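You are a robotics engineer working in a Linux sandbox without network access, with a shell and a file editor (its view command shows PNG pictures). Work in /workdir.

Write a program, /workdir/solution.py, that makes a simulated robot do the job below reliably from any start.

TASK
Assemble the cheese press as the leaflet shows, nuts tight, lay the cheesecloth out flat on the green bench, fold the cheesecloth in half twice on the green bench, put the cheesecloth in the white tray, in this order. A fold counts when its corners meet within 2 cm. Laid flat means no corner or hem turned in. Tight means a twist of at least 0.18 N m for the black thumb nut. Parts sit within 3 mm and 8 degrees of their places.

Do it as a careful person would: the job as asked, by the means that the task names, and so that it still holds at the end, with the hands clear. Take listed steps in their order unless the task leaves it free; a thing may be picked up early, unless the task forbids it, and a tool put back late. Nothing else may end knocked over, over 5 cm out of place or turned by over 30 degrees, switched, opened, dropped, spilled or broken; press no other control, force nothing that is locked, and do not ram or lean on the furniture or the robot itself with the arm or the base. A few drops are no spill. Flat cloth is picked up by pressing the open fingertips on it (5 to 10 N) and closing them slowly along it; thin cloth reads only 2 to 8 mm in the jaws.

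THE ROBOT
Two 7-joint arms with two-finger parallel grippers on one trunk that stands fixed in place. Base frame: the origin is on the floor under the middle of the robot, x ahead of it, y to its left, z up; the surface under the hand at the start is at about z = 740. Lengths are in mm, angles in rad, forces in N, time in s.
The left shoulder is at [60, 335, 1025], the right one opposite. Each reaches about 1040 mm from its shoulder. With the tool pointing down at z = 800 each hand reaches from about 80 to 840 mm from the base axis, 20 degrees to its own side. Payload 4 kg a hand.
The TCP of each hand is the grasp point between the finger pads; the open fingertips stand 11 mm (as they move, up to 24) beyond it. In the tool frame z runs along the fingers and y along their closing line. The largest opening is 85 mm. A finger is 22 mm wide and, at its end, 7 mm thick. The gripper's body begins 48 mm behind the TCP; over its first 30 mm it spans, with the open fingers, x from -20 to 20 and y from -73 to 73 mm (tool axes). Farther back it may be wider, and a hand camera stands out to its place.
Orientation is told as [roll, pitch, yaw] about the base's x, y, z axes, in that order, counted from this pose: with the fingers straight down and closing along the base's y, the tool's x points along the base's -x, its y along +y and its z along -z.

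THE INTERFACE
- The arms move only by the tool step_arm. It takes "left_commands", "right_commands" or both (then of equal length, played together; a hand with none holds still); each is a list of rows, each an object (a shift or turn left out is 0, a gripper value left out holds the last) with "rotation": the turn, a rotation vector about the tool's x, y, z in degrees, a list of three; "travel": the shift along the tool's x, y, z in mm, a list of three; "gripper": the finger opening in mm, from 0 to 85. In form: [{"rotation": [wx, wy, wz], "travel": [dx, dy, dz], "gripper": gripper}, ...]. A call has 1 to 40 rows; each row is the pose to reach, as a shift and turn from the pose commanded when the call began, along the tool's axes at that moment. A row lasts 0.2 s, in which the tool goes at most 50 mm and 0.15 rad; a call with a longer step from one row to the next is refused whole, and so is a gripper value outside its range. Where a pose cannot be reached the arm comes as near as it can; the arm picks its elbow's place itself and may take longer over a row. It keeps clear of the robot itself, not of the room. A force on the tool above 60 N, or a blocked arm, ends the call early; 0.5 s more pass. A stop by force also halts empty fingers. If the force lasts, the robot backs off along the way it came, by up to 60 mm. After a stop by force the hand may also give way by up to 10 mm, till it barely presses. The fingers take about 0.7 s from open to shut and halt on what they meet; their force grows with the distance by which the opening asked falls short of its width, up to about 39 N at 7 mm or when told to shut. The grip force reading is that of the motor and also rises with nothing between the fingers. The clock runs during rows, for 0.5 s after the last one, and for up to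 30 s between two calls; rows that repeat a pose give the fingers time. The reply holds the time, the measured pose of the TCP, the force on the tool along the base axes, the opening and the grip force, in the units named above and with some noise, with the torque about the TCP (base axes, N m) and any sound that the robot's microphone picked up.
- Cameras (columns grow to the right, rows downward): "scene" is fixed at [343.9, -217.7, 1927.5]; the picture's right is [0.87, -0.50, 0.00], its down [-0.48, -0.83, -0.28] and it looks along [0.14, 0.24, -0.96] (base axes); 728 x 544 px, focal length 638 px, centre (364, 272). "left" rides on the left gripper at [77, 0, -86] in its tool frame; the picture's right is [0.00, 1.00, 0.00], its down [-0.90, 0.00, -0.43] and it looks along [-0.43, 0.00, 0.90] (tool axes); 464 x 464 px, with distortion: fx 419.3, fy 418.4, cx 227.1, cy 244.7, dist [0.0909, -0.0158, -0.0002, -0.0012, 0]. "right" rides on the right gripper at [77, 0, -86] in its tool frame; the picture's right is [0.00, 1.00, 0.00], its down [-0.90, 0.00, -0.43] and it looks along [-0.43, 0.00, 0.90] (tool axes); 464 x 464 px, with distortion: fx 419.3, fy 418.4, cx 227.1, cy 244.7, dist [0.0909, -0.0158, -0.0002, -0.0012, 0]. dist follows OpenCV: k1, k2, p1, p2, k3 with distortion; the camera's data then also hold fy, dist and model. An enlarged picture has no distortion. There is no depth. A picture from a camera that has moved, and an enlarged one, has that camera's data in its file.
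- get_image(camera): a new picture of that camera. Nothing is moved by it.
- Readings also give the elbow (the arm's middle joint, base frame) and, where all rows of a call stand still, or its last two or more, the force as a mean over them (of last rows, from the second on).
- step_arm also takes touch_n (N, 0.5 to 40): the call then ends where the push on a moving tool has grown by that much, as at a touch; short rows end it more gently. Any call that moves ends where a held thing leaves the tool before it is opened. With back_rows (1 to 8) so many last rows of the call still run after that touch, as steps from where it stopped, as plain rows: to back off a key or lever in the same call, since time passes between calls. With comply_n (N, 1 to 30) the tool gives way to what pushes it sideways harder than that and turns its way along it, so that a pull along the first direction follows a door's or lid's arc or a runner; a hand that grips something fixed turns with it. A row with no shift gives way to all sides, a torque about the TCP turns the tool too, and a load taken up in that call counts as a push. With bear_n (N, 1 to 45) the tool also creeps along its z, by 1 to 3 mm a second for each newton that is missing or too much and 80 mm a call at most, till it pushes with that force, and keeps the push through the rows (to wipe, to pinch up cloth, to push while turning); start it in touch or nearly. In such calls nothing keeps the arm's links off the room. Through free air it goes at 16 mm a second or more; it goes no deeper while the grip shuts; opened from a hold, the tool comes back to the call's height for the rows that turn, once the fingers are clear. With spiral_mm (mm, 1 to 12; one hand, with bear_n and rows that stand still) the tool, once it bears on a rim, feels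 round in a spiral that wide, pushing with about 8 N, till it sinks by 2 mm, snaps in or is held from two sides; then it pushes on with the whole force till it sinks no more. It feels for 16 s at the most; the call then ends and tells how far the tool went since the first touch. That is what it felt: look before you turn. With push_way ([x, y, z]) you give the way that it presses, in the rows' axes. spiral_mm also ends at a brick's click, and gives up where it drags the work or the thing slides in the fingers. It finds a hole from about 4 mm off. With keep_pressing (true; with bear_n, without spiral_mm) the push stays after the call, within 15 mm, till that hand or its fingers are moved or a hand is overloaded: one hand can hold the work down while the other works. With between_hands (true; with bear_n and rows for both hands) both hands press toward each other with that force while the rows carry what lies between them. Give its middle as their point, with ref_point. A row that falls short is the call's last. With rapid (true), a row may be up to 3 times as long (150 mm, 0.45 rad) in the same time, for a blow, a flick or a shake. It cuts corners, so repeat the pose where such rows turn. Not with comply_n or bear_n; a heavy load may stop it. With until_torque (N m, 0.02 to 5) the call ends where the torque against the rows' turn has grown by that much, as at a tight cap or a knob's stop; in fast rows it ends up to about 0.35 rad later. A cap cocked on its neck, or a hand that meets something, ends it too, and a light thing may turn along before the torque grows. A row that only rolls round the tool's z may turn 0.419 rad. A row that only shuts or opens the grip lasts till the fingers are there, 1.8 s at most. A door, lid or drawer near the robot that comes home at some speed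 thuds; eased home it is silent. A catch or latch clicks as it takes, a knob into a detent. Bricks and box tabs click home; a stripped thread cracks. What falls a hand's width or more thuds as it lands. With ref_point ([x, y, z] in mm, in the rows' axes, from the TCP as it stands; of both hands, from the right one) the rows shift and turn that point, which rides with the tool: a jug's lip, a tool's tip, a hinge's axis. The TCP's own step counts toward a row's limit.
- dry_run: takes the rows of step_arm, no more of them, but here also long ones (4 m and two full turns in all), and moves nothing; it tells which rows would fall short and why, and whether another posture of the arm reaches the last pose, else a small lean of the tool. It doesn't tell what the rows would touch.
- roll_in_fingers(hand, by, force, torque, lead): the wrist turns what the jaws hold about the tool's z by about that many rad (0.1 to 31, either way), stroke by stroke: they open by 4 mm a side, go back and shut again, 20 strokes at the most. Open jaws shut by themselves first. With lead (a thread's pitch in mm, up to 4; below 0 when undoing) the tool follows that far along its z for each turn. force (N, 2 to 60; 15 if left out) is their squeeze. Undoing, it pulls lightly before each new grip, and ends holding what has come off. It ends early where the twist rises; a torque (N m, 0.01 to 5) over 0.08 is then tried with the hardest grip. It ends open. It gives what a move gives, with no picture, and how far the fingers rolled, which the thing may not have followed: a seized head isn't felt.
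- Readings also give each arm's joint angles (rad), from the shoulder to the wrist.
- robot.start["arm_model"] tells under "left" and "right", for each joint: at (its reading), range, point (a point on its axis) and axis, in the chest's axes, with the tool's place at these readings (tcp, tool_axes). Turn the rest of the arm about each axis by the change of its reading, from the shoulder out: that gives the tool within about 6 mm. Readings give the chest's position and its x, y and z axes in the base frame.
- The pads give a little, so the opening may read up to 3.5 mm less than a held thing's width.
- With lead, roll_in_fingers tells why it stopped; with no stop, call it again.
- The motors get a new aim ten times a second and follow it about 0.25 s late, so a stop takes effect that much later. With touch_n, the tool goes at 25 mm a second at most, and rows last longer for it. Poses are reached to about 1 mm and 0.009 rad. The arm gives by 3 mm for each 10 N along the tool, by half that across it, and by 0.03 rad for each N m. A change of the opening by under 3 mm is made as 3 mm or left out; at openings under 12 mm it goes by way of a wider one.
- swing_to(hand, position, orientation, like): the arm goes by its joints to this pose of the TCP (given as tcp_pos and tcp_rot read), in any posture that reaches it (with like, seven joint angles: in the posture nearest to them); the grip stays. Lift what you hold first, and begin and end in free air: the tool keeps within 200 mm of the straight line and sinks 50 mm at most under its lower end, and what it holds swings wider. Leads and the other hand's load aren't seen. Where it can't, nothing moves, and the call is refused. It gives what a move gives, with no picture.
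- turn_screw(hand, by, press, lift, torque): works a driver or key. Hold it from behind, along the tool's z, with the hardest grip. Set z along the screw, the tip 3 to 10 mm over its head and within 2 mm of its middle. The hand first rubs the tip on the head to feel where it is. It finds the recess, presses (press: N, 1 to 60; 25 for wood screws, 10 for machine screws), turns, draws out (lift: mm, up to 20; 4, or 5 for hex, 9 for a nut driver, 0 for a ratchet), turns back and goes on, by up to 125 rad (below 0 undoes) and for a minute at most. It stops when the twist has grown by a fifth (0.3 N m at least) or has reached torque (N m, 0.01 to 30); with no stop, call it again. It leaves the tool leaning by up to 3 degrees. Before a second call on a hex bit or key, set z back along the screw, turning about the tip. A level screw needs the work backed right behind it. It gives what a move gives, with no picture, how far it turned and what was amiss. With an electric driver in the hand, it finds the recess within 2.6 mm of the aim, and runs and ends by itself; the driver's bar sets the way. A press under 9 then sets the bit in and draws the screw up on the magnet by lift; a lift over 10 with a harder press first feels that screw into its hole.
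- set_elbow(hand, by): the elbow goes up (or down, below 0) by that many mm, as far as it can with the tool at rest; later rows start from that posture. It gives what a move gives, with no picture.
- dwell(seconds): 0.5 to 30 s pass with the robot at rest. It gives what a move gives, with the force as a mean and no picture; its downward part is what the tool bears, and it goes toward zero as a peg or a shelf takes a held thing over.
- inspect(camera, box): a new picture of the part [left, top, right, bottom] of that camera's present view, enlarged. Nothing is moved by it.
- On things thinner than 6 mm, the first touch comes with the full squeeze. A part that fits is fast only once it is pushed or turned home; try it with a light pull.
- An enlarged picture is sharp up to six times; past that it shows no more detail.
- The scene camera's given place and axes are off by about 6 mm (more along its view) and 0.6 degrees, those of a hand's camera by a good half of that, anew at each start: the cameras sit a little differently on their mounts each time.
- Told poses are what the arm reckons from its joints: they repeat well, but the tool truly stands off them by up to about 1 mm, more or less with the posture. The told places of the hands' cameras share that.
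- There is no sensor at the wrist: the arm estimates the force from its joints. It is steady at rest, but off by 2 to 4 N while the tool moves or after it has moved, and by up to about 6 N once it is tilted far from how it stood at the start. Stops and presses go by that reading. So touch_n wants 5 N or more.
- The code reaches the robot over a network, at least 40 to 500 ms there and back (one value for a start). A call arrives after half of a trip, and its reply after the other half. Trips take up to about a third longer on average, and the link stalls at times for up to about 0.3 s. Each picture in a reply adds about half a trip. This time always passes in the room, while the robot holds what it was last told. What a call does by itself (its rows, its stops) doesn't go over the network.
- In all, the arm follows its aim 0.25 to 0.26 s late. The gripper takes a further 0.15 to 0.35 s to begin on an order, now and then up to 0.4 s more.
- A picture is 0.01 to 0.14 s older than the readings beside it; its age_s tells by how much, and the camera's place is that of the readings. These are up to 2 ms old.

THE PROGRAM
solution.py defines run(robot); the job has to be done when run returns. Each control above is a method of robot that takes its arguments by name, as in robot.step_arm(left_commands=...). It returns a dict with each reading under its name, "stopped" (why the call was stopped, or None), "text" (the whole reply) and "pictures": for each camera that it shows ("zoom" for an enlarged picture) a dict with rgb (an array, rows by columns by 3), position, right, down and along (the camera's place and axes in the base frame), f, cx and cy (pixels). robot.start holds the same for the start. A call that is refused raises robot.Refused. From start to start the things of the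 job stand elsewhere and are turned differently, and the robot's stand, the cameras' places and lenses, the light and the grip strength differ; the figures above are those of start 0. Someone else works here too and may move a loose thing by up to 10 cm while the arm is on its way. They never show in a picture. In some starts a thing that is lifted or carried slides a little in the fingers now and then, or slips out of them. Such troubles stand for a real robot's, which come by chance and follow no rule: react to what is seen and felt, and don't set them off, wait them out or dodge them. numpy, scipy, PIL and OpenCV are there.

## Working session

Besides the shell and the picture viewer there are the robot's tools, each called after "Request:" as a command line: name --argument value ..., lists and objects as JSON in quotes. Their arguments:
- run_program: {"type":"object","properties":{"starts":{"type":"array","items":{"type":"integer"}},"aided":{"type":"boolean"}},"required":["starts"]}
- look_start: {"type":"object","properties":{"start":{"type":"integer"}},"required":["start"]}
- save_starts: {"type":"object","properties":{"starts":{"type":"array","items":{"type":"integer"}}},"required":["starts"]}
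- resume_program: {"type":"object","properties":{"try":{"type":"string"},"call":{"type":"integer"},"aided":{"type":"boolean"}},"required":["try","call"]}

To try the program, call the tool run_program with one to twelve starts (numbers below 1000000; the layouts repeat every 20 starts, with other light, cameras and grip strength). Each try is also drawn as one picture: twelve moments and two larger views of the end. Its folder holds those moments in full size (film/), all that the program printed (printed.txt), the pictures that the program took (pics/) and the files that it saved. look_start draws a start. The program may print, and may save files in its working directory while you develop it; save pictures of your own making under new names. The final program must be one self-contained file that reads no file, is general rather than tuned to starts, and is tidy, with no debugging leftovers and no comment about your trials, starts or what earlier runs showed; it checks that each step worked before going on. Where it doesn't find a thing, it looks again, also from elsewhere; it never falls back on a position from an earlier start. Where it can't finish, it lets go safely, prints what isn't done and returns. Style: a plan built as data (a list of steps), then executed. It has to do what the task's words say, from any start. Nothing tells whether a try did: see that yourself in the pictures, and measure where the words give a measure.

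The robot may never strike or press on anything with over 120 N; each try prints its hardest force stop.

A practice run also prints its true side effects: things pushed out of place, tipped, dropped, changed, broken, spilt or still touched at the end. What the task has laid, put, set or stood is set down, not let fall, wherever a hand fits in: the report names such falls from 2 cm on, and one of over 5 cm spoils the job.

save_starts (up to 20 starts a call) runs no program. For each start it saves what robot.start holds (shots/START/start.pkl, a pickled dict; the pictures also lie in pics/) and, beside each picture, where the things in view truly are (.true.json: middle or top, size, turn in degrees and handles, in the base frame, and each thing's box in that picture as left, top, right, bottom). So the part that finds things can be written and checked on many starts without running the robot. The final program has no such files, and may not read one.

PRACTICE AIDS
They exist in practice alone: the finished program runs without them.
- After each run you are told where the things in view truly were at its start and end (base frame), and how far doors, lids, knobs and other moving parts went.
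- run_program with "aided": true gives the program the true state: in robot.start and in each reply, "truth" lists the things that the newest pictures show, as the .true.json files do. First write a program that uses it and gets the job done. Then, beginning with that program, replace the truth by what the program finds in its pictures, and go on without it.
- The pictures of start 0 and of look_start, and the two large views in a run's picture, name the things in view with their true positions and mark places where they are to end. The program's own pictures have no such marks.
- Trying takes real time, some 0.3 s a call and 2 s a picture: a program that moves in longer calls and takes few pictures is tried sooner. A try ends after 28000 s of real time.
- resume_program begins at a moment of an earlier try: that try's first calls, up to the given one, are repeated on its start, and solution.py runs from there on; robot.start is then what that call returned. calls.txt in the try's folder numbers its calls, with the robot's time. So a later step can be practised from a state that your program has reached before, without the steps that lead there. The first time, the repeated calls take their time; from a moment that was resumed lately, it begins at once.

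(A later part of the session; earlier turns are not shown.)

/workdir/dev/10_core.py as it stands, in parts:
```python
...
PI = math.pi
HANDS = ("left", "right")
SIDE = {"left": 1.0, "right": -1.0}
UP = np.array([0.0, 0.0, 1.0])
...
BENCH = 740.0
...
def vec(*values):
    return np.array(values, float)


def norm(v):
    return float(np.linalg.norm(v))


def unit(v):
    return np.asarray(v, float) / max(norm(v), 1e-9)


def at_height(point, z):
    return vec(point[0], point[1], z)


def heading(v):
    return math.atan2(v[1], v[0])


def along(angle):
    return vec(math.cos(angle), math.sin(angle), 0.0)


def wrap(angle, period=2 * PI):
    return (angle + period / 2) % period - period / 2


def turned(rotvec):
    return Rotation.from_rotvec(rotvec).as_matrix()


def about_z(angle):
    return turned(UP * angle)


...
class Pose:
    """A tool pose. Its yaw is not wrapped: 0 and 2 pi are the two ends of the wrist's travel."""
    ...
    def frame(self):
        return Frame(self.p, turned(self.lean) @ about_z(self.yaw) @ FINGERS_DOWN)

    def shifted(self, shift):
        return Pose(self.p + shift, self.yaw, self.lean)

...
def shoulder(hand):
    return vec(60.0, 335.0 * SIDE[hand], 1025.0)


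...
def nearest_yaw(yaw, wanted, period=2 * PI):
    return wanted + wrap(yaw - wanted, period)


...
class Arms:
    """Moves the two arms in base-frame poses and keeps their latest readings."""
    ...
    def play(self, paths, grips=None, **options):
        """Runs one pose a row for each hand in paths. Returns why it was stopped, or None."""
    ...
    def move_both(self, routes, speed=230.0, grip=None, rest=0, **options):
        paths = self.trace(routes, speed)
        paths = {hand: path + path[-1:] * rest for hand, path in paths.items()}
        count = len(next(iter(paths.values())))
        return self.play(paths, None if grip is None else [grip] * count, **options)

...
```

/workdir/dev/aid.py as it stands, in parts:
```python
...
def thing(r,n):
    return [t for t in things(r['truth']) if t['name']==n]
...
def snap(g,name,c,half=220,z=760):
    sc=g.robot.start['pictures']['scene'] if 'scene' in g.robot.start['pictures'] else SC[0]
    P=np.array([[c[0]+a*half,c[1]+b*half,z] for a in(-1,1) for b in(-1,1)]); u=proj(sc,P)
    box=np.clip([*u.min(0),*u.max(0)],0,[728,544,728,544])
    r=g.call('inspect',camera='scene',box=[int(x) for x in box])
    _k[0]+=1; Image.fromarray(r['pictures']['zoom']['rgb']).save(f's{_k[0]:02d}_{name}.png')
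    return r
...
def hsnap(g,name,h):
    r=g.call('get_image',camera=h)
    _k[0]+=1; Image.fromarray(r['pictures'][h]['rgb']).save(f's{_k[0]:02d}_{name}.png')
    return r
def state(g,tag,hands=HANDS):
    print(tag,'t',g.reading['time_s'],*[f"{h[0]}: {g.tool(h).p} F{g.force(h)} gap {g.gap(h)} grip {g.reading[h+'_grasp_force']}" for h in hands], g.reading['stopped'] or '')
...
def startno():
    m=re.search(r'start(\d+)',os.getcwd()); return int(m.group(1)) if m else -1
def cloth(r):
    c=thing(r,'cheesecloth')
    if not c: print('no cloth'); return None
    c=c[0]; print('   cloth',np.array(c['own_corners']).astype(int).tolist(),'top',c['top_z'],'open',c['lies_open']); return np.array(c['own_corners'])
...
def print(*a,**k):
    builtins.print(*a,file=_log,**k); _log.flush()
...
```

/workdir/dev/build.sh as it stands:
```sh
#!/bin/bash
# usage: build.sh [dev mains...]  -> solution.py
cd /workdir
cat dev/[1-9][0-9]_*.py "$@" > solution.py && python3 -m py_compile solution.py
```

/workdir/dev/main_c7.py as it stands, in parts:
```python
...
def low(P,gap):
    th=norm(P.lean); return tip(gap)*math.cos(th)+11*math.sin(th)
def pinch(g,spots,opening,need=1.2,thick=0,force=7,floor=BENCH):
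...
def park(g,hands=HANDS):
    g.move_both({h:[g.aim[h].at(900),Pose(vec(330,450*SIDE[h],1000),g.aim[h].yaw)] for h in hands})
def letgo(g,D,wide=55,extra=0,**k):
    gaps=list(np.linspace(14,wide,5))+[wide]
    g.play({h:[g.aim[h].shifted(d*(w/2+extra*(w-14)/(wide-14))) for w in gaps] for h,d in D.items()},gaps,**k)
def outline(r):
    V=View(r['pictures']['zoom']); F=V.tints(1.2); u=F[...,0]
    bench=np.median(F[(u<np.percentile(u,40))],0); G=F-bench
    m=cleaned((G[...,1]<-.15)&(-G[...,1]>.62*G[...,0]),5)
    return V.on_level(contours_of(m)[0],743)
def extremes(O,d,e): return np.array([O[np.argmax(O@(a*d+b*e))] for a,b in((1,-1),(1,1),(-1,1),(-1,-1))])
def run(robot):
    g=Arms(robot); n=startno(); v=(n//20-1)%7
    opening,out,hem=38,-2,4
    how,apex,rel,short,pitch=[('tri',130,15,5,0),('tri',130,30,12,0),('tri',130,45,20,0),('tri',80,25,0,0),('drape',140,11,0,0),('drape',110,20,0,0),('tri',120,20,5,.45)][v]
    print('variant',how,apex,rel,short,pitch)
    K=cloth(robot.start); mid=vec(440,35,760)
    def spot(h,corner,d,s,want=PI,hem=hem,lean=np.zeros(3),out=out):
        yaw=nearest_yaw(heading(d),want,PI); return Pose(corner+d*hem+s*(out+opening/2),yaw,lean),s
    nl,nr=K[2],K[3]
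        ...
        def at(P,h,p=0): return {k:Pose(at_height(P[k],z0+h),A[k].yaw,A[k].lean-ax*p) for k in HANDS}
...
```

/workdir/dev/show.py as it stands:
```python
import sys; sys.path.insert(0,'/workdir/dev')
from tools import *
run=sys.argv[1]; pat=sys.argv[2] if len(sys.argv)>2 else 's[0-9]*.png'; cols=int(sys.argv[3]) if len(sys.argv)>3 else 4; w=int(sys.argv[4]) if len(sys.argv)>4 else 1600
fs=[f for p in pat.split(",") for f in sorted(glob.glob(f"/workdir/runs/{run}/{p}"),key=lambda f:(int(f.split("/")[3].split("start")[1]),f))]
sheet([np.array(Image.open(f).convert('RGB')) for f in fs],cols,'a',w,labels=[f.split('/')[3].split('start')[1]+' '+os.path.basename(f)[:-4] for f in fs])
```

View /workdir/v/a.png

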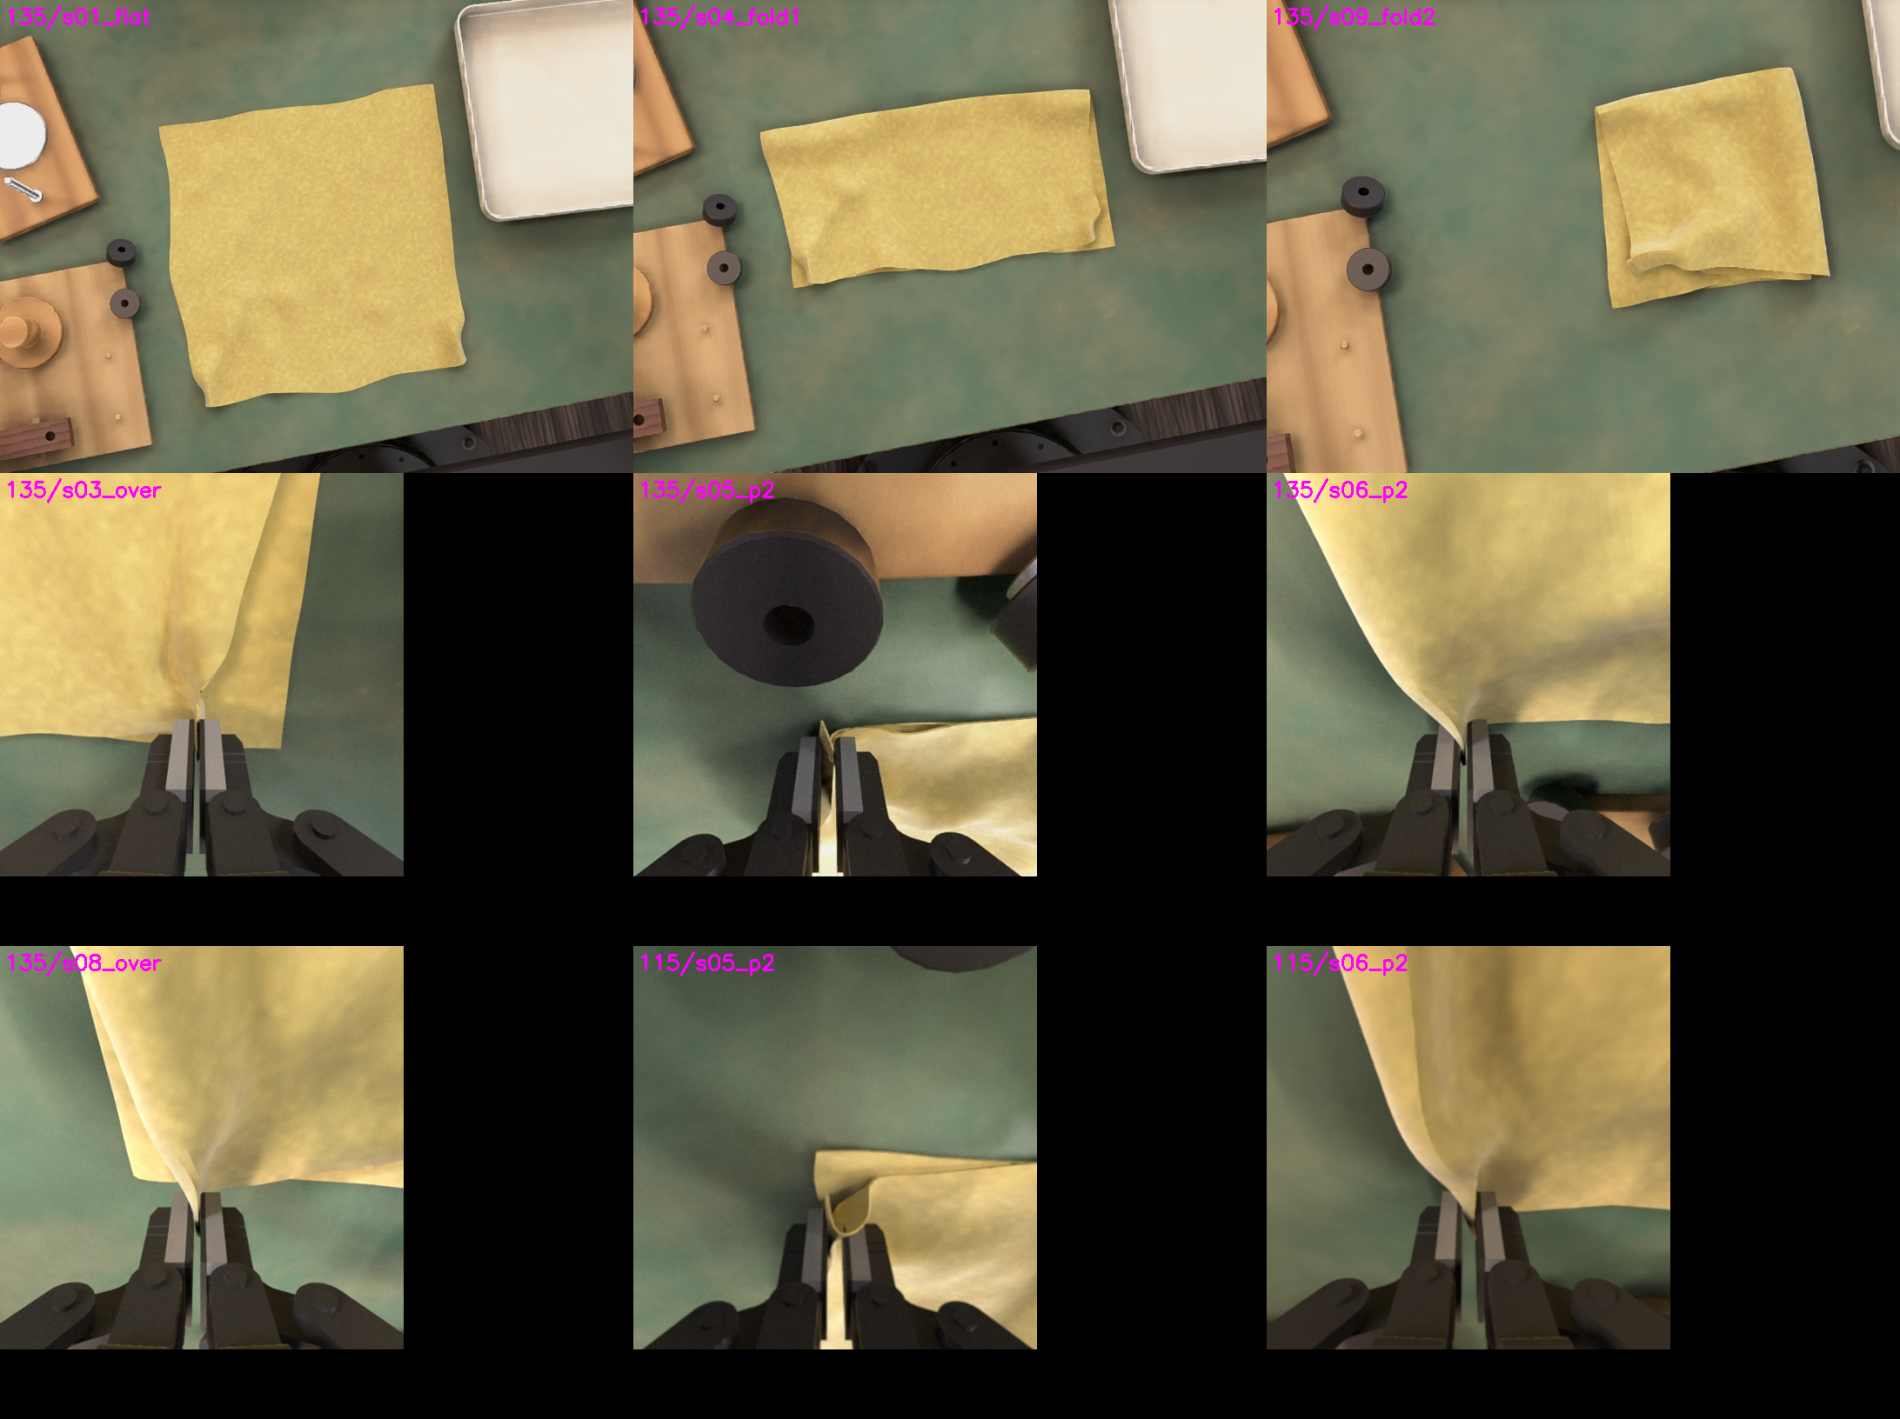

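```bash
cd /workdir; python3 - <<'EOF'
s=open('dev/main_c7.py').read()
open('dev/cl.py','w').write(s[:s.index('def run(robot)')]+'''
def spot(h,corner,d,s,want=PI,hem=4,lean=np.zeros(3),out=-2,opening=38):
    yaw=nearest_yaw(heading(d),want,PI); return Pose(corner+d*hem+s*(out+opening/2),yaw,lean),s
def route(*L): return {h:[l[h] for l in L] for h in HANDS}
W=238
def line(x,z,w=W,lean=0): return {h:Pose(vec(x,35+SIDE[h]*w/2,z),PI,vec(0,-lean,0)) for h in HANDS}
def spread(g,K,end=280):
    nl,nr=K[2],K[3]
    e=unit(at_height(nl-nr,0)); f=vec(e[1],-e[0],0)
    S={'left':spot('left',nl,turned(UP*.2)@f,turned(UP*.2)@-e),'right':spot('right',nr,f,e)}
    g.move_both({h:[S[h][0].at(1000)] for h in HANDS})
    pinch(g,S,38)
    g.move_both({h:[g.aim[h].at(800)] for h in HANDS},speed=100)
    g.move_both(route(line(330,900,W-10),line(480,1085),line(640,1085,W,.2)),speed=200,rest=1)
    g.move_both(route(line(640,1060,W,.2),line(end+100,810),line(end+50,777),line(end,775)),speed=150,rest=1)
''')
EOF
cat > dev/main_c8.py <<'EOF'
def release(g,kind,x):
    O={h:vec(0,SIDE[h],0) for h in HANDS}; X=vec(1,0,0)
    def go(h_,**k): g.move_both(route(line(x,764.3+h_)),speed=100,rest=1,**k)
    def lean(a,h_):
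        g.move_both({h:[Pose(vec(x,35+SIDE[h]*(W/2-24*math.sin(a)),740+24*math.cos(a)+7*abs(math.sin(a))+h_),PI,np.cross(UP,-O[h])*a)] for h in HANDS},speed=100,rest=1)
    def drag(D,n=5,f=3):
        g.play({h:[g.aim[h]]*2+[g.aim[h].shifted(D[h]*(i+1)/n) for i in range(n)] for h in HANDS},bear_n=f)
    if kind=='base': go(11); letgo(g,O)
    if kind=='fast': go(11); g.play({h:[g.aim[h].shifted(O[h]*10)]*2 for h in HANDS},[70,70])
    if kind[0]=='h': go(int(kind[1:])); g.play({h:[g.aim[h].shifted(O[h]*10)]*2 for h in HANDS},[60,60])
    if kind=='lo.5': lean(.5,6); g.play({h:[g.aim[h].shifted(O[h]*8+UP*8)]*2 for h in HANDS},[40,40])
    if kind=='li.5': lean(-.5,6); letgo(g,{h:O[h]+UP*.5 for h in HANDS})
    if kind[:2]=='pt':
        hh,dist=map(int,kind[2:].split('_')); go(hh); g.play({h:[g.aim[h].shifted(O[h]*5)]*2 for h in HANDS},[13,13])
        g.move_both({h:[g.aim[h].shifted(O[h]*dist)] for h in HANDS},speed=40); g.play({h:[g.aim[h].shifted(UP*10)]*2 for h in HANDS},[50,50])
    if kind[:4]=='drag':
        go(3); letgo(g,O,50)
        if kind=='dragx': drag({h:-X*30 for h in HANDS})
        if kind=='dragxo': drag({h:-X*30+O[h]*8 for h in HANDS})
        if kind=='dragio': drag({h:-O[h]*15 for h in HANDS},3); drag({h:O[h]*20 for h in HANDS},4)
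    if kind[:3]=='yaw':
        a=float(kind[3:]); g.move_both({h:[Pose(vec(x,35+SIDE[h]*W/2,775),PI+SIDE[h]*a)] for h in HANDS},speed=100,rest=1)
        letgo(g,{h:about_z(SIDE[h]*a)@O[h] for h in HANDS})
    if kind=='moving':
        go(8); gaps=list(np.linspace(14,55,6)); g.play({h:[g.aim[h].shifted(O[h]*w/2-X*(w-8)) for w in gaps] for h in HANDS},gaps)
def run(robot):
    g=Arms(robot); n=startno(); v=(n//20-1)%7
    kinds=[['base','fast','h25','h45'],['dragx','dragxo','dragio','dragx'],['lo.5','li.5','lo.5','li.5'],['pt3_15','pt10_25','pt20_30','pt3_30'],['yaw0.6','yaw-0.6','yaw1.2','yaw-1.2'],['h70','h45','h2','moving'],['dragio','dragxo','pt30_36','h35']][v]
    K=cloth(robot.start); x=370
    spread(g,K,x)
    for i,kind in enumerate(kinds):
        if i:
            fr,fl,nl,nr=K; e=unit(at_height(fl-fr,0)); d=vec(e[1],-e[0],0)
            S={'left':spot('left',nl,d,-e),'right':spot('right',nr,d,e)}
            pinch(g,S,38); x=(nl[0]+nr[0])/2-15
            g.move_both(route(line(x,800)),speed=100)
        release(g,kind,x)
        g.move_both({h:[g.aim[h].at(830),Pose(vec(x-30,35+SIDE[h]*130,830),PI)] for h in HANDS})
        hsnap(g,kind+'L','left'); hsnap(g,kind+'R','right'); r=snap(g,'z',vec(440,35,760),220); K=cloth(r)
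        print('RES',kind,'hem',norm(K[2]-K[3]).__round__(),'left',K[2]-[x,35+W/2,740],'right',K[3]-[x,35-W/2,740])
EOF
dev/build.sh dev/aid.py dev/cl.py dev/main_c8.py
```

```text
(no output)
```

Request:
run_program --starts '[35,55,75,95,115,135,155]' --aided true

```text
start 35: the program ran to its end; ended at 64 s after 43 calls; force stops 0; side effects: none; picture: runs/013_start35/film.png
truly, at the start (base frame, mm): cheese press base middle [602.0, 333.0, 810.0], turned 13.0 degrees; cheese hoop middle [368.0, 473.0, 775.0], turned 126.0 degrees; wooden follower middle [390.0, 350.0, 784.0], turned -90.0 degrees; press bar middle [280.0, 410.0, 766.0], turned -90.0 degrees; black thumb nut middle [455.0, 239.0, 753.0], turned 79.0 degrees; black thumb nut middle [401.0, 242.0, 757.0], turned 103.0 degrees; cheesecloth middle [404.0, 48.0, 749.0], its own corners [[528.0, -50.0, 741.0], [552.0, 120.0, 741.0], [261.0, 140.0, 741.0], [279.0, -79.0, 741.0]], 58% lying open; green bench top [613.0, -70.0, 740.0], turned -90.0 degrees; cloth tray top [527.0, -281.0, 744.0], turned -94.0 degrees; white tray middle [527.0, -281.0, 755.0], turned -94.0 degrees; press parts board middle [350.0, 375.0, 748.0], turned -90.0 degrees; cheese press leaflet middle [881.0, 36.0, 873.0], turned -95.0 degrees
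truly, at the end (base frame, mm): cheese press base middle [602.0, 333.0, 810.0], turned 13.0 degrees; cheese hoop middle [368.0, 473.0, 775.0], turned 126.0 degrees; wooden follower middle [390.0, 350.0, 784.0], turned -90.0 degrees; press bar middle [280.0, 410.0, 766.0], turned -90.0 degrees; black thumb nut middle [455.0, 239.0, 753.0], turned 79.0 degrees; black thumb nut middle [401.0, 242.0, 757.0], turned 103.0 degrees; cheesecloth middle [420.0, 33.0, 741.0], its own corners [[572.0, -130.0, 741.0], [584.0, 175.0, 741.0], [271.0, 177.0, 741.0], [270.0, -88.0, 741.0]], 96% lying open; green bench top [613.0, -70.0, 740.0], turned -90.0 degrees; cloth tray top [527.0, -281.0, 744.0], turned -94.0 degrees; press parts board middle [350.0, 375.0, 748.0], turned -90.0 degrees; white tray middle [527.0, -281.0, 755.0], turned -94.0 degrees

start 55: the program ran to its end; ended at 89 s after 48 calls; force stops 0; side effects: none; picture: runs/013_start55/film.png
truly, at the start (base frame, mm): cheese press base middle [602.0, 333.0, 810.0], turned 13.0 degrees; cheese hoop middle [368.0, 473.0, 775.0], turned 126.0 degrees; wooden follower middle [390.0, 350.0, 784.0], turned -90.0 degrees; press bar middle [280.0, 410.0, 766.0], turned -90.0 degrees; black thumb nut middle [455.0, 240.0, 753.0], turned 79.0 degrees; black thumb nut middle [401.0, 242.0, 757.0], turned 103.0 degrees; cheesecloth middle [404.0, 48.0, 749.0], its own corners [[528.0, -50.0, 741.0], [552.0, 120.0, 741.0], [261.0, 140.0, 741.0], [279.0, -79.0, 741.0]], 58% lying open; green bench top [613.0, -70.0, 740.0], turned -90.0 degrees; cloth tray top [527.0, -281.0, 744.0], turned -94.0 degrees; white tray middle [527.0, -281.0, 755.0], turned -94.0 degrees; press parts board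 middle [350.0, 375.0, 748.0], turned -90.0 degrees
truly, at the end (base frame, mm): cheese press base middle [602.0, 333.0, 810.0], turned 13.0 degrees; cheese hoop middle [368.0, 473.0, 775.0], turned 126.0 degrees; wooden follower middle [390.0, 350.0, 784.0], turned -90.0 degrees; press bar middle [280.0, 410.0, 766.0], turned -90.0 degrees; black thumb nut middle [455.0, 240.0, 753.0], turned 79.0 degrees; black thumb nut middle [401.0, 242.0, 757.0], turned 103.0 degrees; cheesecloth middle [422.0, 28.0, 741.0], its own corners [[570.0, -141.0, 741.0], [586.0, 170.0, 741.0], [272.0, 177.0, 741.0], [262.0, -100.0, 741.0]], 96% lying open; green bench top [613.0, -70.0, 740.0], turned -90.0 degrees; cloth tray top [527.0, -281.0, 744.0], turned -94.0 degrees; press parts board middle [350.0, 375.0, 748.0], turned -90.0 degrees; white tray middle [527.0, -281.0, 755.0], turned -94.0 degrees

start 75: the program ran to its end; ended at 61 s after 43 calls; force stops 0; side effects: none; picture: runs/013_start75/film.png
truly, at the start (base frame, mm): cheese press base middle [602.0, 333.0, 810.0], turned 13.0 degrees; cheese hoop middle [368.0, 473.0, 775.0], turned 126.0 degrees; wooden follower middle [390.0, 350.0, 784.0], turned -90.0 degrees; press bar middle [280.0, 410.0, 766.0], turned -90.0 degrees; black thumb nut middle [455.0, 239.0, 753.0], turned 79.0 degrees; black thumb nut middle [401.0, 242.0, 757.0], turned 103.0 degrees; cheesecloth middle [404.0, 48.0, 749.0], its own corners [[528.0, -50.0, 741.0], [552.0, 120.0, 741.0], [261.0, 140.0, 741.0], [279.0, -79.0, 741.0]], 58% lying open; green bench top [613.0, -70.0, 740.0], turned -90.0 degrees; cloth tray top [527.0, -281.0, 744.0], turned -94.0 degrees; press parts board middle [350.0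, 375.0, 748.0], turned -90.0 degrees; white tray middle [527.0, -281.0, 755.0], turned -94.0 degrees
truly, at the end (base frame, mm): cheese press base middle [602.0, 333.0, 810.0], turned 13.0 degrees; cheese hoop middle [368.0, 473.0, 775.0], turned 126.0 degrees; wooden follower middle [390.0, 350.0, 784.0], turned -90.0 degrees; press bar middle [280.0, 410.0, 766.0], turned -90.0 degrees; black thumb nut middle [455.0, 239.0, 753.0], turned 79.0 degrees; black thumb nut middle [401.0, 242.0, 757.0], turned 103.0 degrees; cheesecloth middle [448.0, 30.0, 741.0], its own corners [[599.0, -136.0, 741.0], [609.0, 175.0, 741.0], [296.0, 177.0, 741.0], [291.0, -103.0, 741.0]], 97% lying open; green bench top [613.0, -70.0, 740.0], turned -90.0 degrees; cloth tray top [527.0, -281.0, 744.0], turned -94.0 degrees; press parts board middle [350.0, 375.0, 748.0], turned -90.0 degrees; white tray middle [527.0, -281.0, 755.0], turned -94.0 degrees

start 95: the program ran to its end; ended at 93 s after 51 calls; force stops 0; side effects: none; picture: runs/013_start95/film.png
truly, at the start (base frame, mm): cheese press base middle [602.0, 333.0, 810.0], turned 13.0 degrees; cheese hoop middle [368.0, 473.0, 775.0], turned 126.0 degrees; wooden follower middle [390.0, 350.0, 784.0], turned -90.0 degrees; press bar middle [280.0, 410.0, 766.0], turned -90.0 degrees; black thumb nut middle [455.0, 240.0, 753.0], turned 79.0 degrees; black thumb nut middle [401.0, 242.0, 757.0], turned 103.0 degrees; cheesecloth middle [404.0, 48.0, 749.0], its own corners [[528.0, -50.0, 741.0], [552.0, 120.0, 741.0], [261.0, 140.0, 741.0], [279.0, -79.0, 741.0]], 58% lying open; green bench top [613.0, -70.0, 740.0], turned -90.0 degrees; cloth tray top [527.0, -281.0, 744.0],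 turned -94.0 degrees; press parts board middle [350.0, 375.0, 748.0], turned -90.0 degrees; white tray middle [527.0, -281.0, 755.0], turned -94.0 degrees
truly, at the end (base frame, mm): cheese press base middle [602.0, 333.0, 810.0], turned 13.0 degrees; cheese hoop middle [368.0, 473.0, 775.0], turned 126.0 degrees; wooden follower middle [390.0, 350.0, 784.0], turned -90.0 degrees; press bar middle [280.0, 410.0, 766.0], turned -90.0 degrees; black thumb nut middle [455.0, 240.0, 753.0], turned 79.0 degrees; cheesecloth middle [407.0, -24.0, 744.0], its own corners [[562.0, -163.0, 741.0], [552.0, 130.0, 741.0], [242.0, 102.0, 741.0], [302.0, -110.0, 748.0]], 85% lying open; green bench top [613.0, -70.0, 740.0], turned -90.0 degrees; cloth tray top [527.0, -281.0, 744.0], turned -94.0 degrees; press parts board middle [350.0, 375.0, 748.0], turned -90.0 degrees; white tray middle [527.0, -281.0, 755.0], turned -94.0 degrees

start 115: the program ran to its end; ended at 68 s after 43 calls; force stops 0; side effects: none; picture: runs/013_start115/film.png
truly, at the start (base frame, mm): cheese press base middle [602.0, 333.0, 810.0], turned 13.0 degrees; cheese hoop middle [368.0, 473.0, 775.0], turned 126.0 degrees; wooden follower middle [390.0, 350.0, 784.0], turned -90.0 degrees; press bar middle [280.0, 410.0, 766.0], turned -90.0 degrees; black thumb nut middle [455.0, 240.0, 753.0], turned 79.0 degrees; black thumb nut middle [401.0, 242.0, 757.0], turned 103.0 degrees; cheesecloth middle [404.0, 48.0, 749.0], its own corners [[528.0, -50.0, 741.0], [552.0, 120.0, 741.0], [261.0, 140.0, 741.0], [279.0, -79.0, 741.0]], 58% lying open; green bench top [613.0, -70.0, 740.0], turned -90.0 degrees; cloth tray top [527.0, -281.0, 744.0], turned -94.0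 degrees; press parts board middle [350.0, 375.0, 748.0], turned -90.0 degrees; white tray middle [527.0, -281.0, 755.0], turned -94.0 degrees
truly, at the end (base frame, mm): cheese press base middle [602.0, 333.0, 810.0], turned 13.0 degrees; cheese hoop middle [368.0, 473.0, 775.0], turned 126.0 degrees; wooden follower middle [390.0, 350.0, 784.0], turned -90.0 degrees; black thumb nut middle [455.0, 240.0, 753.0], turned 79.0 degrees; black thumb nut middle [401.0, 242.0, 757.0], turned 103.0 degrees; cheesecloth middle [409.0, 16.0, 742.0], its own corners [[556.0, -149.0, 741.0], [569.0, 161.0, 741.0], [260.0, 158.0, 754.0], [284.0, -114.0, 741.0]], 94% lying open; green bench top [613.0, -70.0, 740.0], turned -90.0 degrees; cloth tray top [527.0, -281.0, 744.0], turned -94.0 degrees; press parts board middle [350.0, 375.0, 748.0], turned -90.0 degrees; white tray middle [527.0, -281.0, 755.0], turned -94.0 degrees

start 135: the program ran to its end; ended at 69 s after 43 calls; force stops 0; side effects: none; picture: runs/013_start135/film.png
truly, at the start (base frame, mm): cheese press base middle [602.0, 333.0, 810.0], turned 13.0 degrees; cheese hoop middle [368.0, 473.0, 775.0], turned 126.0 degrees; wooden follower middle [390.0, 350.0, 784.0], turned -90.0 degrees; press bar middle [280.0, 410.0, 766.0], turned -90.0 degrees; black thumb nut middle [455.0, 239.0, 753.0], turned 79.0 degrees; black thumb nut middle [401.0, 242.0, 757.0], turned 103.0 degrees; cheesecloth middle [404.0, 48.0, 749.0], its own corners [[528.0, -50.0, 741.0], [552.0, 120.0, 741.0], [261.0, 140.0, 741.0], [279.0, -79.0, 741.0]], 58% lying open; green bench top [613.0, -70.0, 740.0], turned -90.0 degrees; cloth tray top [527.0, -281.0, 744.0], turned -94.0 degrees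; press parts board middle [350.0, 375.0, 748.0], turned -90.0 degrees; white tray middle [527.0, -281.0, 755.0], turned -94.0 degrees
truly, at the end (base frame, mm): cheese press base middle [602.0, 333.0, 810.0], turned 13.0 degrees; cheese hoop middle [368.0, 473.0, 775.0], turned 126.0 degrees; wooden follower middle [390.0, 350.0, 784.0], turned -90.0 degrees; press bar middle [280.0, 410.0, 766.0], turned -90.0 degrees; black thumb nut middle [455.0, 239.0, 753.0], turned 79.0 degrees; black thumb nut middle [401.0, 242.0, 757.0], turned 103.0 degrees; cheesecloth middle [423.0, 24.0, 741.0], its own corners [[572.0, -143.0, 741.0], [586.0, 166.0, 741.0], [272.0, 175.0, 741.0], [268.0, -107.0, 741.0]], 97% lying open; green bench top [613.0, -70.0, 740.0], turned -90.0 degrees; cloth tray top [527.0, -281.0, 744.0], turned -94.0 degrees; press parts board middle [350.0, 375.0, 748.0], turned -90.0 degrees; white tray middle [527.0, -281.0, 755.0], turned -94.0 degrees

start 155: the program ran to its end; ended at 67 s after 48 calls; force stops 0; side effects: none; picture: runs/013_start155/film.png
truly, at the start (base frame, mm): cheese press base middle [602.0, 333.0, 810.0], turned 13.0 degrees; cheese hoop middle [368.0, 473.0, 775.0], turned 126.0 degrees; wooden follower middle [390.0, 350.0, 784.0], turned -90.0 degrees; press bar middle [280.0, 410.0, 766.0], turned -90.0 degrees; black thumb nut middle [455.0, 239.0, 753.0], turned 79.0 degrees; black thumb nut middle [401.0, 242.0, 757.0], turned 103.0 degrees; cheesecloth middle [404.0, 48.0, 749.0], its own corners [[528.0, -50.0, 741.0], [552.0, 120.0, 741.0], [261.0, 140.0, 741.0], [279.0, -79.0, 741.0]], 58% lying open; green bench top [613.0, -70.0, 740.0], turned -90.0 degrees; cloth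 tray top [527.0, -281.0, 744.0], turned -94.0 degrees; press parts board middle [350.0, 375.0, 748.0], turned -90.0 degrees; white tray middle [527.0, -281.0, 755.0], turned -94.0 degrees
truly, at the end (base frame, mm): cheese press base middle [602.0, 333.0, 810.0], turned 13.0 degrees; cheese hoop middle [368.0, 473.0, 775.0], turned 126.0 degrees; wooden follower middle [390.0, 350.0, 784.0], turned -90.0 degrees; press bar middle [280.0, 410.0, 766.0], turned -90.0 degrees; black thumb nut middle [455.0, 239.0, 753.0], turned 79.0 degrees; black thumb nut middle [401.0, 242.0, 757.0], turned 103.0 degrees; cheesecloth middle [432.0, 34.0, 741.0], its own corners [[592.0, -122.0, 741.0], [587.0, 186.0, 741.0], [274.0, 178.0, 741.0], [282.0, -118.0, 741.0]], 98% lying open; green bench top [613.0, -70.0, 740.0], turned -90.0 degrees; cloth tray top [527.0, -281.0, 744.0], turned -94.0 degrees; press parts board middle [350.0, 375.0, 748.0], turned -90.0 degrees; white tray middle [527.0, -281.0, 755.0], turned -94.0 degrees
```

```bash
cd /workdir; for n in 35 55 75 95 115 135 155; do grep -E "RES|#|!!" runs/013_start$n/log.txt | cut -c1-150; done; python3 dev/show.py '013_start*' 's*R.png' 8 1900
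```

```text
RES base hem 282 left [-2. 21.  1.] right [ -6. -23.   1.]
RES fast hem 287 left [-11.  25.   1.] right [ -8. -24.   1.]
RES h25 hem 275 left [-17.5  16.    3. ] right [-14.5 -21.    1. ]
RES h45 hem 265 left [-24.5  23.    1. ] right [-25.5  -4.    1. ]
RES dragx hem 298 left [-34.  30.   1.] right [-32. -30.   1.]
RES dragxo hem 293 left [-29.  35.   1.] right [-12. -20.   1.]
RES dragio hem 300 left [-10.5  30.    1. ] right [-16.5 -32.    1. ]
  #41 step_arm: stopped in row 3 (left hand): the held thing left the tool
  #44 step_arm: left hand out of reach, approached as far as the arm can: row 5 (row 5: joint 4 at its end (1 is at the shoulder); short by 5.0 mm and
RES dragx hem 277 left [14. 23.  1.] right [  4. -16.   1.]
  #8 step_arm: right hand out of reach, approached as far as the arm can: row 2 (row 2: the arm would meet the other arm; short by 2.0 mm and 0.07 rad
RES lo.5 hem 288 left [-3. 27.  1.] right [ -5. -23.   1.]
RES li.5 hem 278 left [-6. 25.  1.] right [-10. -15.   1.]
  #28 step_arm: left hand out of reach, approached as far as the arm can: row 2 (row 2: the arm would meet the other arm; short by 3.0 mm and 0.052 ra
RES lo.5 hem 293 left [-8. 28.  1.] right [-15. -27.   1.]
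RES li.5 hem 280 left [-5.5 23.   1. ] right [-10.5 -19.    1. ]
RES pt3_15 hem 270 left [-6. 20.  1.] right [ -1. -12.   1.]
RES pt10_25 hem 253 left [-9.5 19.   1. ] right [0.5 4.  1. ]
RES pt20_30 hem 222 left [-53. -41.   4.] right [ -5. -20.   8.]
  #43 step_arm: stops so far: 1 | stopped in row 5 (left hand): the arm was blocked
  #44 step_arm: stops so far: 2 | stopped in row 4 (left hand): the arm was blocked
  #45 step_arm: stops so far: 2
  #46 step_arm: stops so far: 2
  #47 step_arm: stops so far: 2
  #48 step_arm: stops so far: 2
RES pt3_30 hem 220 left [-46. -52.   1.] right [ 14. -26.   8.]
RES yaw0.6 hem 281 left [-11.  25.   1.] right [-14. -18.   1.]
RES yaw-0.6 hem 285 left [-9.5 25.   1. ] right [  1.5 -22.    1. ]
RES yaw1.2 hem 266 left [-23.5  19.    1. ] right [-20.5  -9.    1. ]
RES yaw-1.2 hem 273 left [-26.5   4.   14. ] right [ -2.5 -30.    1. ]
RES h70 hem 304 left [-26.  28.   1.] right [-19. -38.   1.]
RES h45 hem 298 left [-12.5  34.    1. ] right [-15.5 -26.    2. ]
RES h2 hem 282 left [-8.5 21.   1. ] right [ -7.5 -23.    1. ]
RES moving hem 282 left [-8.5 21.   1. ] right [-12.5 -23.    1. ]
RES dragio hem 298 left [-3. 33.  1.] right [ -4. -27.   2.]
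RES dragxo hem 303 left [-31.5  36.    1. ] right [-25.5 -29.    1. ]
RES pt30_36 hem 290 left [-2. 28.  1.] right [ -3. -24.   4.]
RES h35 hem 296 left [-16.5  24.    1. ] right [ -8.5 -34.    1. ]
```

View /workdir/v/a.png

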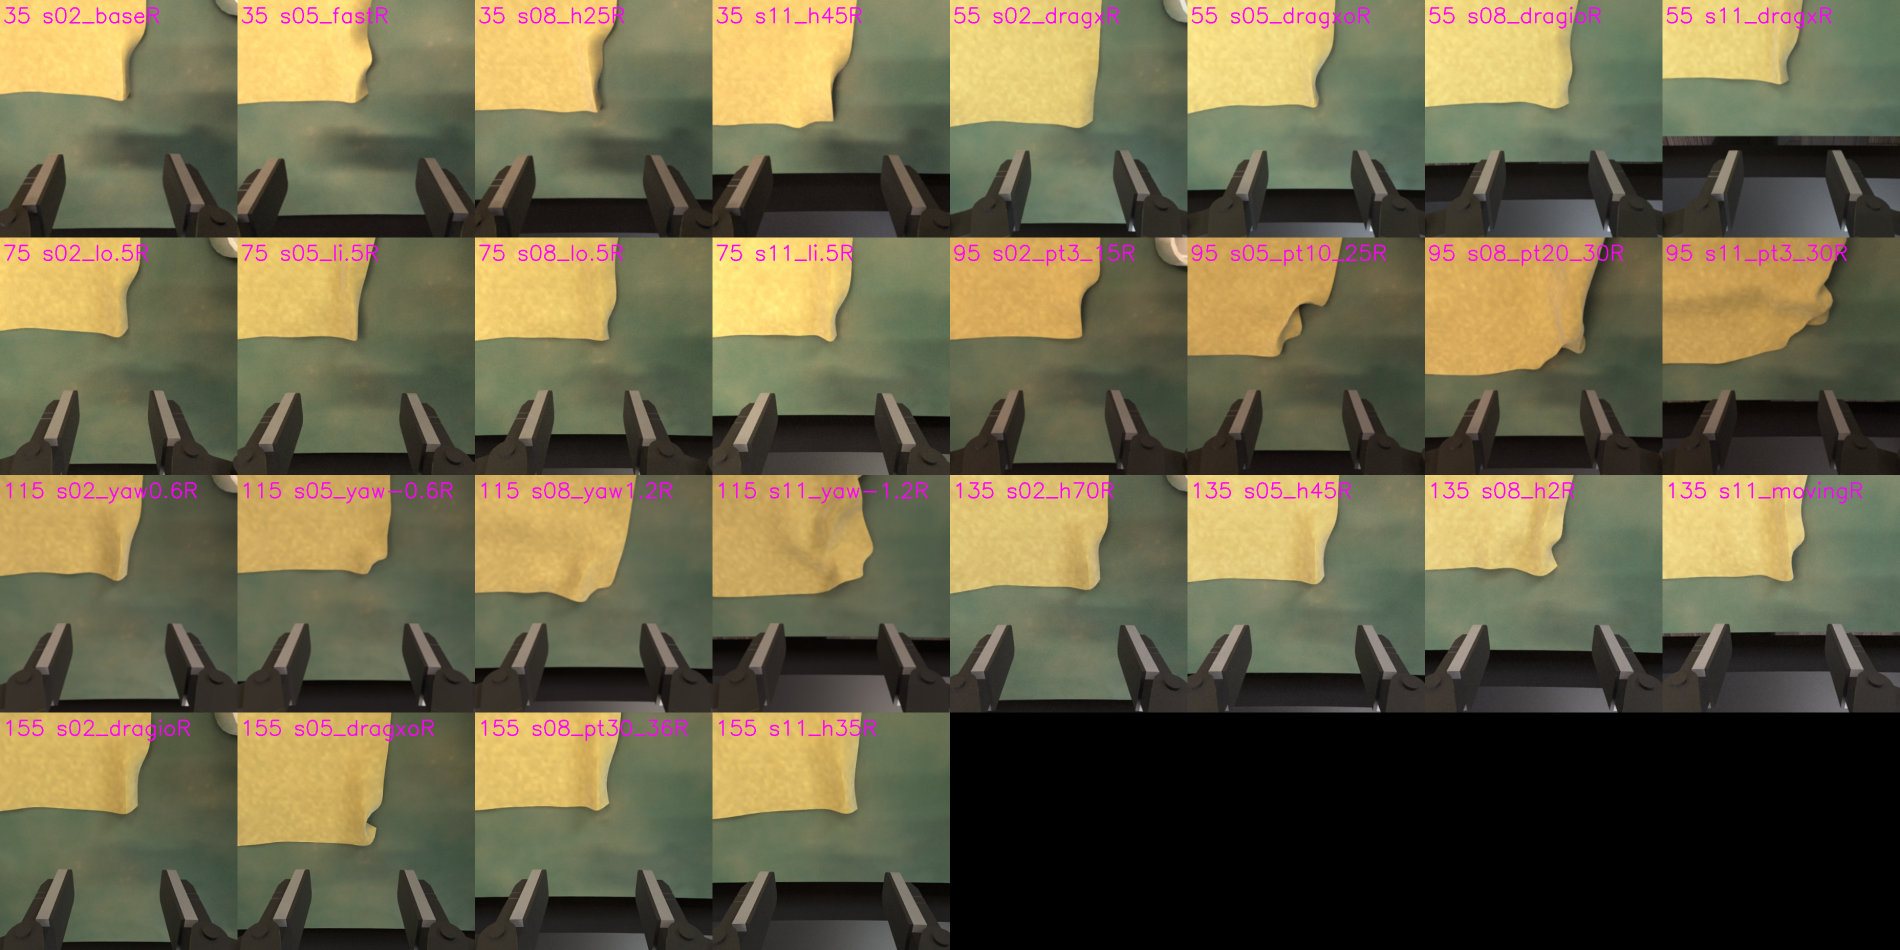

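```bash
cd /workdir; cat >> dev/cl.py <<'EOF'
def reachable(h,P,limit=715):
    for a in np.arange(0,1.2,.03):
        Q=Pose(P.p,P.yaw,P.lean+a*np.cross(UP,unit(at_height(shoulder(h)-P.p,0))))
        if norm(Q.p-310*Q.frame.R[:,2]-shoulder(h))<limit: return Q
    return Q
def way(g): 
    P=g.aim['left']; return {'push_way':(P.frame.R.T@-UP).tolist()} if norm(P.lean)>.05 else {}
def drag(g,D,n=5,f=3):
    g.play({h:[g.aim[h]]*2+[g.aim[h].shifted(D[h]*(i+1)/n) for i in range(n)] for h in HANDS},bear_n=f,**way(g))
EOF
cat > dev/main_c9.py <<'EOF'
def run(robot):
    g=Arms(robot); n=startno(); v=(n//20-1)%7
    s1,s2,s3=[('no','no','no'),('x','x','no'),('io','io','io'),('xo','xo','no'),('x','io','no'),('io','x','io'),('xio','xio','no')][v]
    print('variant',s1,s2,s3)
    K=cloth(robot.start); mid=vec(460,45,760); X,Y=vec(1,0,0),vec(0,1,0); tray=thing(robot.start,'white tray')[0]
    def release(kind,d,O,wide=50):
        letgo(g,O,wide)
        if kind=='x': drag(g,{h:-d*25 for h in HANDS})
        if kind=='xo': drag(g,{h:-d*25+O[h]*6 for h in HANDS})
        if kind=='io': drag(g,{h:-O[h]*12 for h in HANDS},3); drag(g,{h:O[h]*15 for h in HANDS},4)
        if kind=='xio': drag(g,{h:-O[h]*12-d*12 for h in HANDS},3); drag(g,{h:O[h]*15-d*13 for h in HANDS},4)
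    def fold(d,which,kind,O,thick,sep):
        A=dict(g.aim); z0=BENCH+low(A['left'],0)
        def at(P,h): return {k:reachable(k,Pose(at_height(P[k],z0+h),A[k].yaw,A[k].lean)) for k in HANDS}
        def sh(P,s): return {k:P[k]+d*s for k in HANDS}
        M=(A['left'].p+A['right'].p)/2; P0={k:M+O[k]*sep/2 for k in HANDS}; P1={k:A[k].p for k in HANDS}
        g.move_both(route(at(sh(P1,10),25),at(sh(P0,150),180),at(sh(P0,200),335),at(sh(P0,10),335)),speed=180,rest=3)
        g.move_both(route(at(sh(P0,20),305),at(sh(P0,200),130),at(sh(P0,310),80)),speed=130,rest=1)
        K=cloth(snap(g,'apex',mid,220)); G=which(K); short=25*('x' in kind)
        g.move_both(route(at(sh(G,150),110),at(sh(G,55),40)),speed=120,rest=1)
        K=cloth(snap(g,'late',mid,220)); G=which(K); hsnap(g,'late','left'); hsnap(g,'late','right')
        g.move_both(route(at(sh(G,short+12),thick+12),at(sh(G,short),thick+3)),speed=80,rest=1)
        release(kind,d,O)
    spread(g,K,320); g.move_both(route(line(315,767)),speed=80); release('x',X,{h:Y*SIDE[h] for h in HANDS})
    park(g); r=snap(g,'flat',mid,220); K=cloth(r)
    off=(K-extremes(outline(r),X,Y)).mean(0)
    fr,fl,nl,nr=K; print('hem',norm(nl-nr))
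    e=unit(at_height(fl-fr,0)); d=vec(e[1],-e[0],0)
    S={'left':spot('left',nl,d,-e),'right':spot('right',nr,d,e)}
    g.move_both({h:[S[h][0].at(900)] for h in HANDS})
    pinch(g,S,38); sep=norm(nl-nr)-72+8
    def ends(K): 
        c=(K[0]+K[1])/2+d*6; e2=unit(at_height(K[1]-K[0],0)); return {h:c+e2*SIDE[h]*sep/2 for h in HANDS}
    fold(d,ends,s1,{h:e*SIDE[h] for h in HANDS},2,sep)
    park(g); r=snap(g,'fold1',mid-d*45,190); K=cloth(r); print('miss',(K[3]-K[0])[:2],(K[2]-K[1])[:2])
    O=outline(r)+off; Q=extremes(O,d,e); print('widths',(Q[0]-Q[3])@d,(Q[1]-Q[2])@d)
    TH=.38
    def scissor(h,corner,d,s,hem,out=-3):
        return spot(h,corner,d,s,PI+SIDE[h]*PI/2,hem,TH*np.cross(UP,e*SIDE[h]),out)
    S={'left':scissor('left',Q[3],e,d,10),'right':scissor('right',Q[0],e,-d,8)}
    g.move_both({h:[S[h][0].at(930).shifted(e*60*SIDE[h]),S[h][0].at(860)] for h in HANDS})
    pinch(g,S,38,thick=2); hsnap(g,'p2','left'); hsnap(g,'p2','right')
    sep=(g.aim['right'].p-g.aim['left'].p)@d
    fold(e,lambda K:{h:(K[1]+K[2])/2+e*10+d*(33+(h=='right')*sep) for h in HANDS},s2,{h:-d*SIDE[h] for h in HANDS},5,sep)
    park(g); r=snap(g,'fold2',mid-d*45,150); K=cloth(r); print('spread',max(norm((a-b)[:2]) for a in K for b in K))
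    O=outline(r)+off; Q=extremes(O,d,e)
    T=vec(*tray['centre']); ty=math.radians(tray['yaw'])
    a=along(nearest_yaw(ty,heading(-e),PI/2)); b=np.cross(UP,a); dy=wrap(heading(a)-heading(-e))
    S={'left':scissor('left',Q[2],-e,d,10),'right':scissor('right',Q[1],-e,-d,10)}
    g.move_both({h:[S[h][0].at(930).shifted(e*60*SIDE[h]),S[h][0].at(860)] for h in HANDS})
    pinch(g,S,38,thick=5); hsnap(g,'p3','left'); hsnap(g,'p3','right')
    A=dict(g.aim); M=(A['left'].p+A['right'].p)/2
    def at(P,z,turn): return {h:reachable(h,Pose(at_height(P+about_z(turn)@(A[h].p-M),z),A[h].yaw+turn,about_z(turn)@A[h].lean)) for h in HANDS}
    g.move_both(route(at(M-e*10,790,0),at(M-e*70,870,0),at(M-e*110,965,0),at(T+a*85,965,dy)),speed=130,rest=2)
    g.move_both(route(at(T+a*85,915,dy),at(T+a*10,835,dy),at(T-a*40,795,dy),at(T-a*68,779,dy)),speed=110,rest=1); state(g,'tray')
    release(s3,a,{h:-b*SIDE[h] for h in HANDS},46)
    park(g); K=cloth(snap(g,'tray',T,150)); print('spread',max(norm((a-b)[:2]) for a in K for b in K))
EOF
dev/build.sh dev/aid.py dev/cl.py dev/main_c9.py
```

```text
(no output)
```

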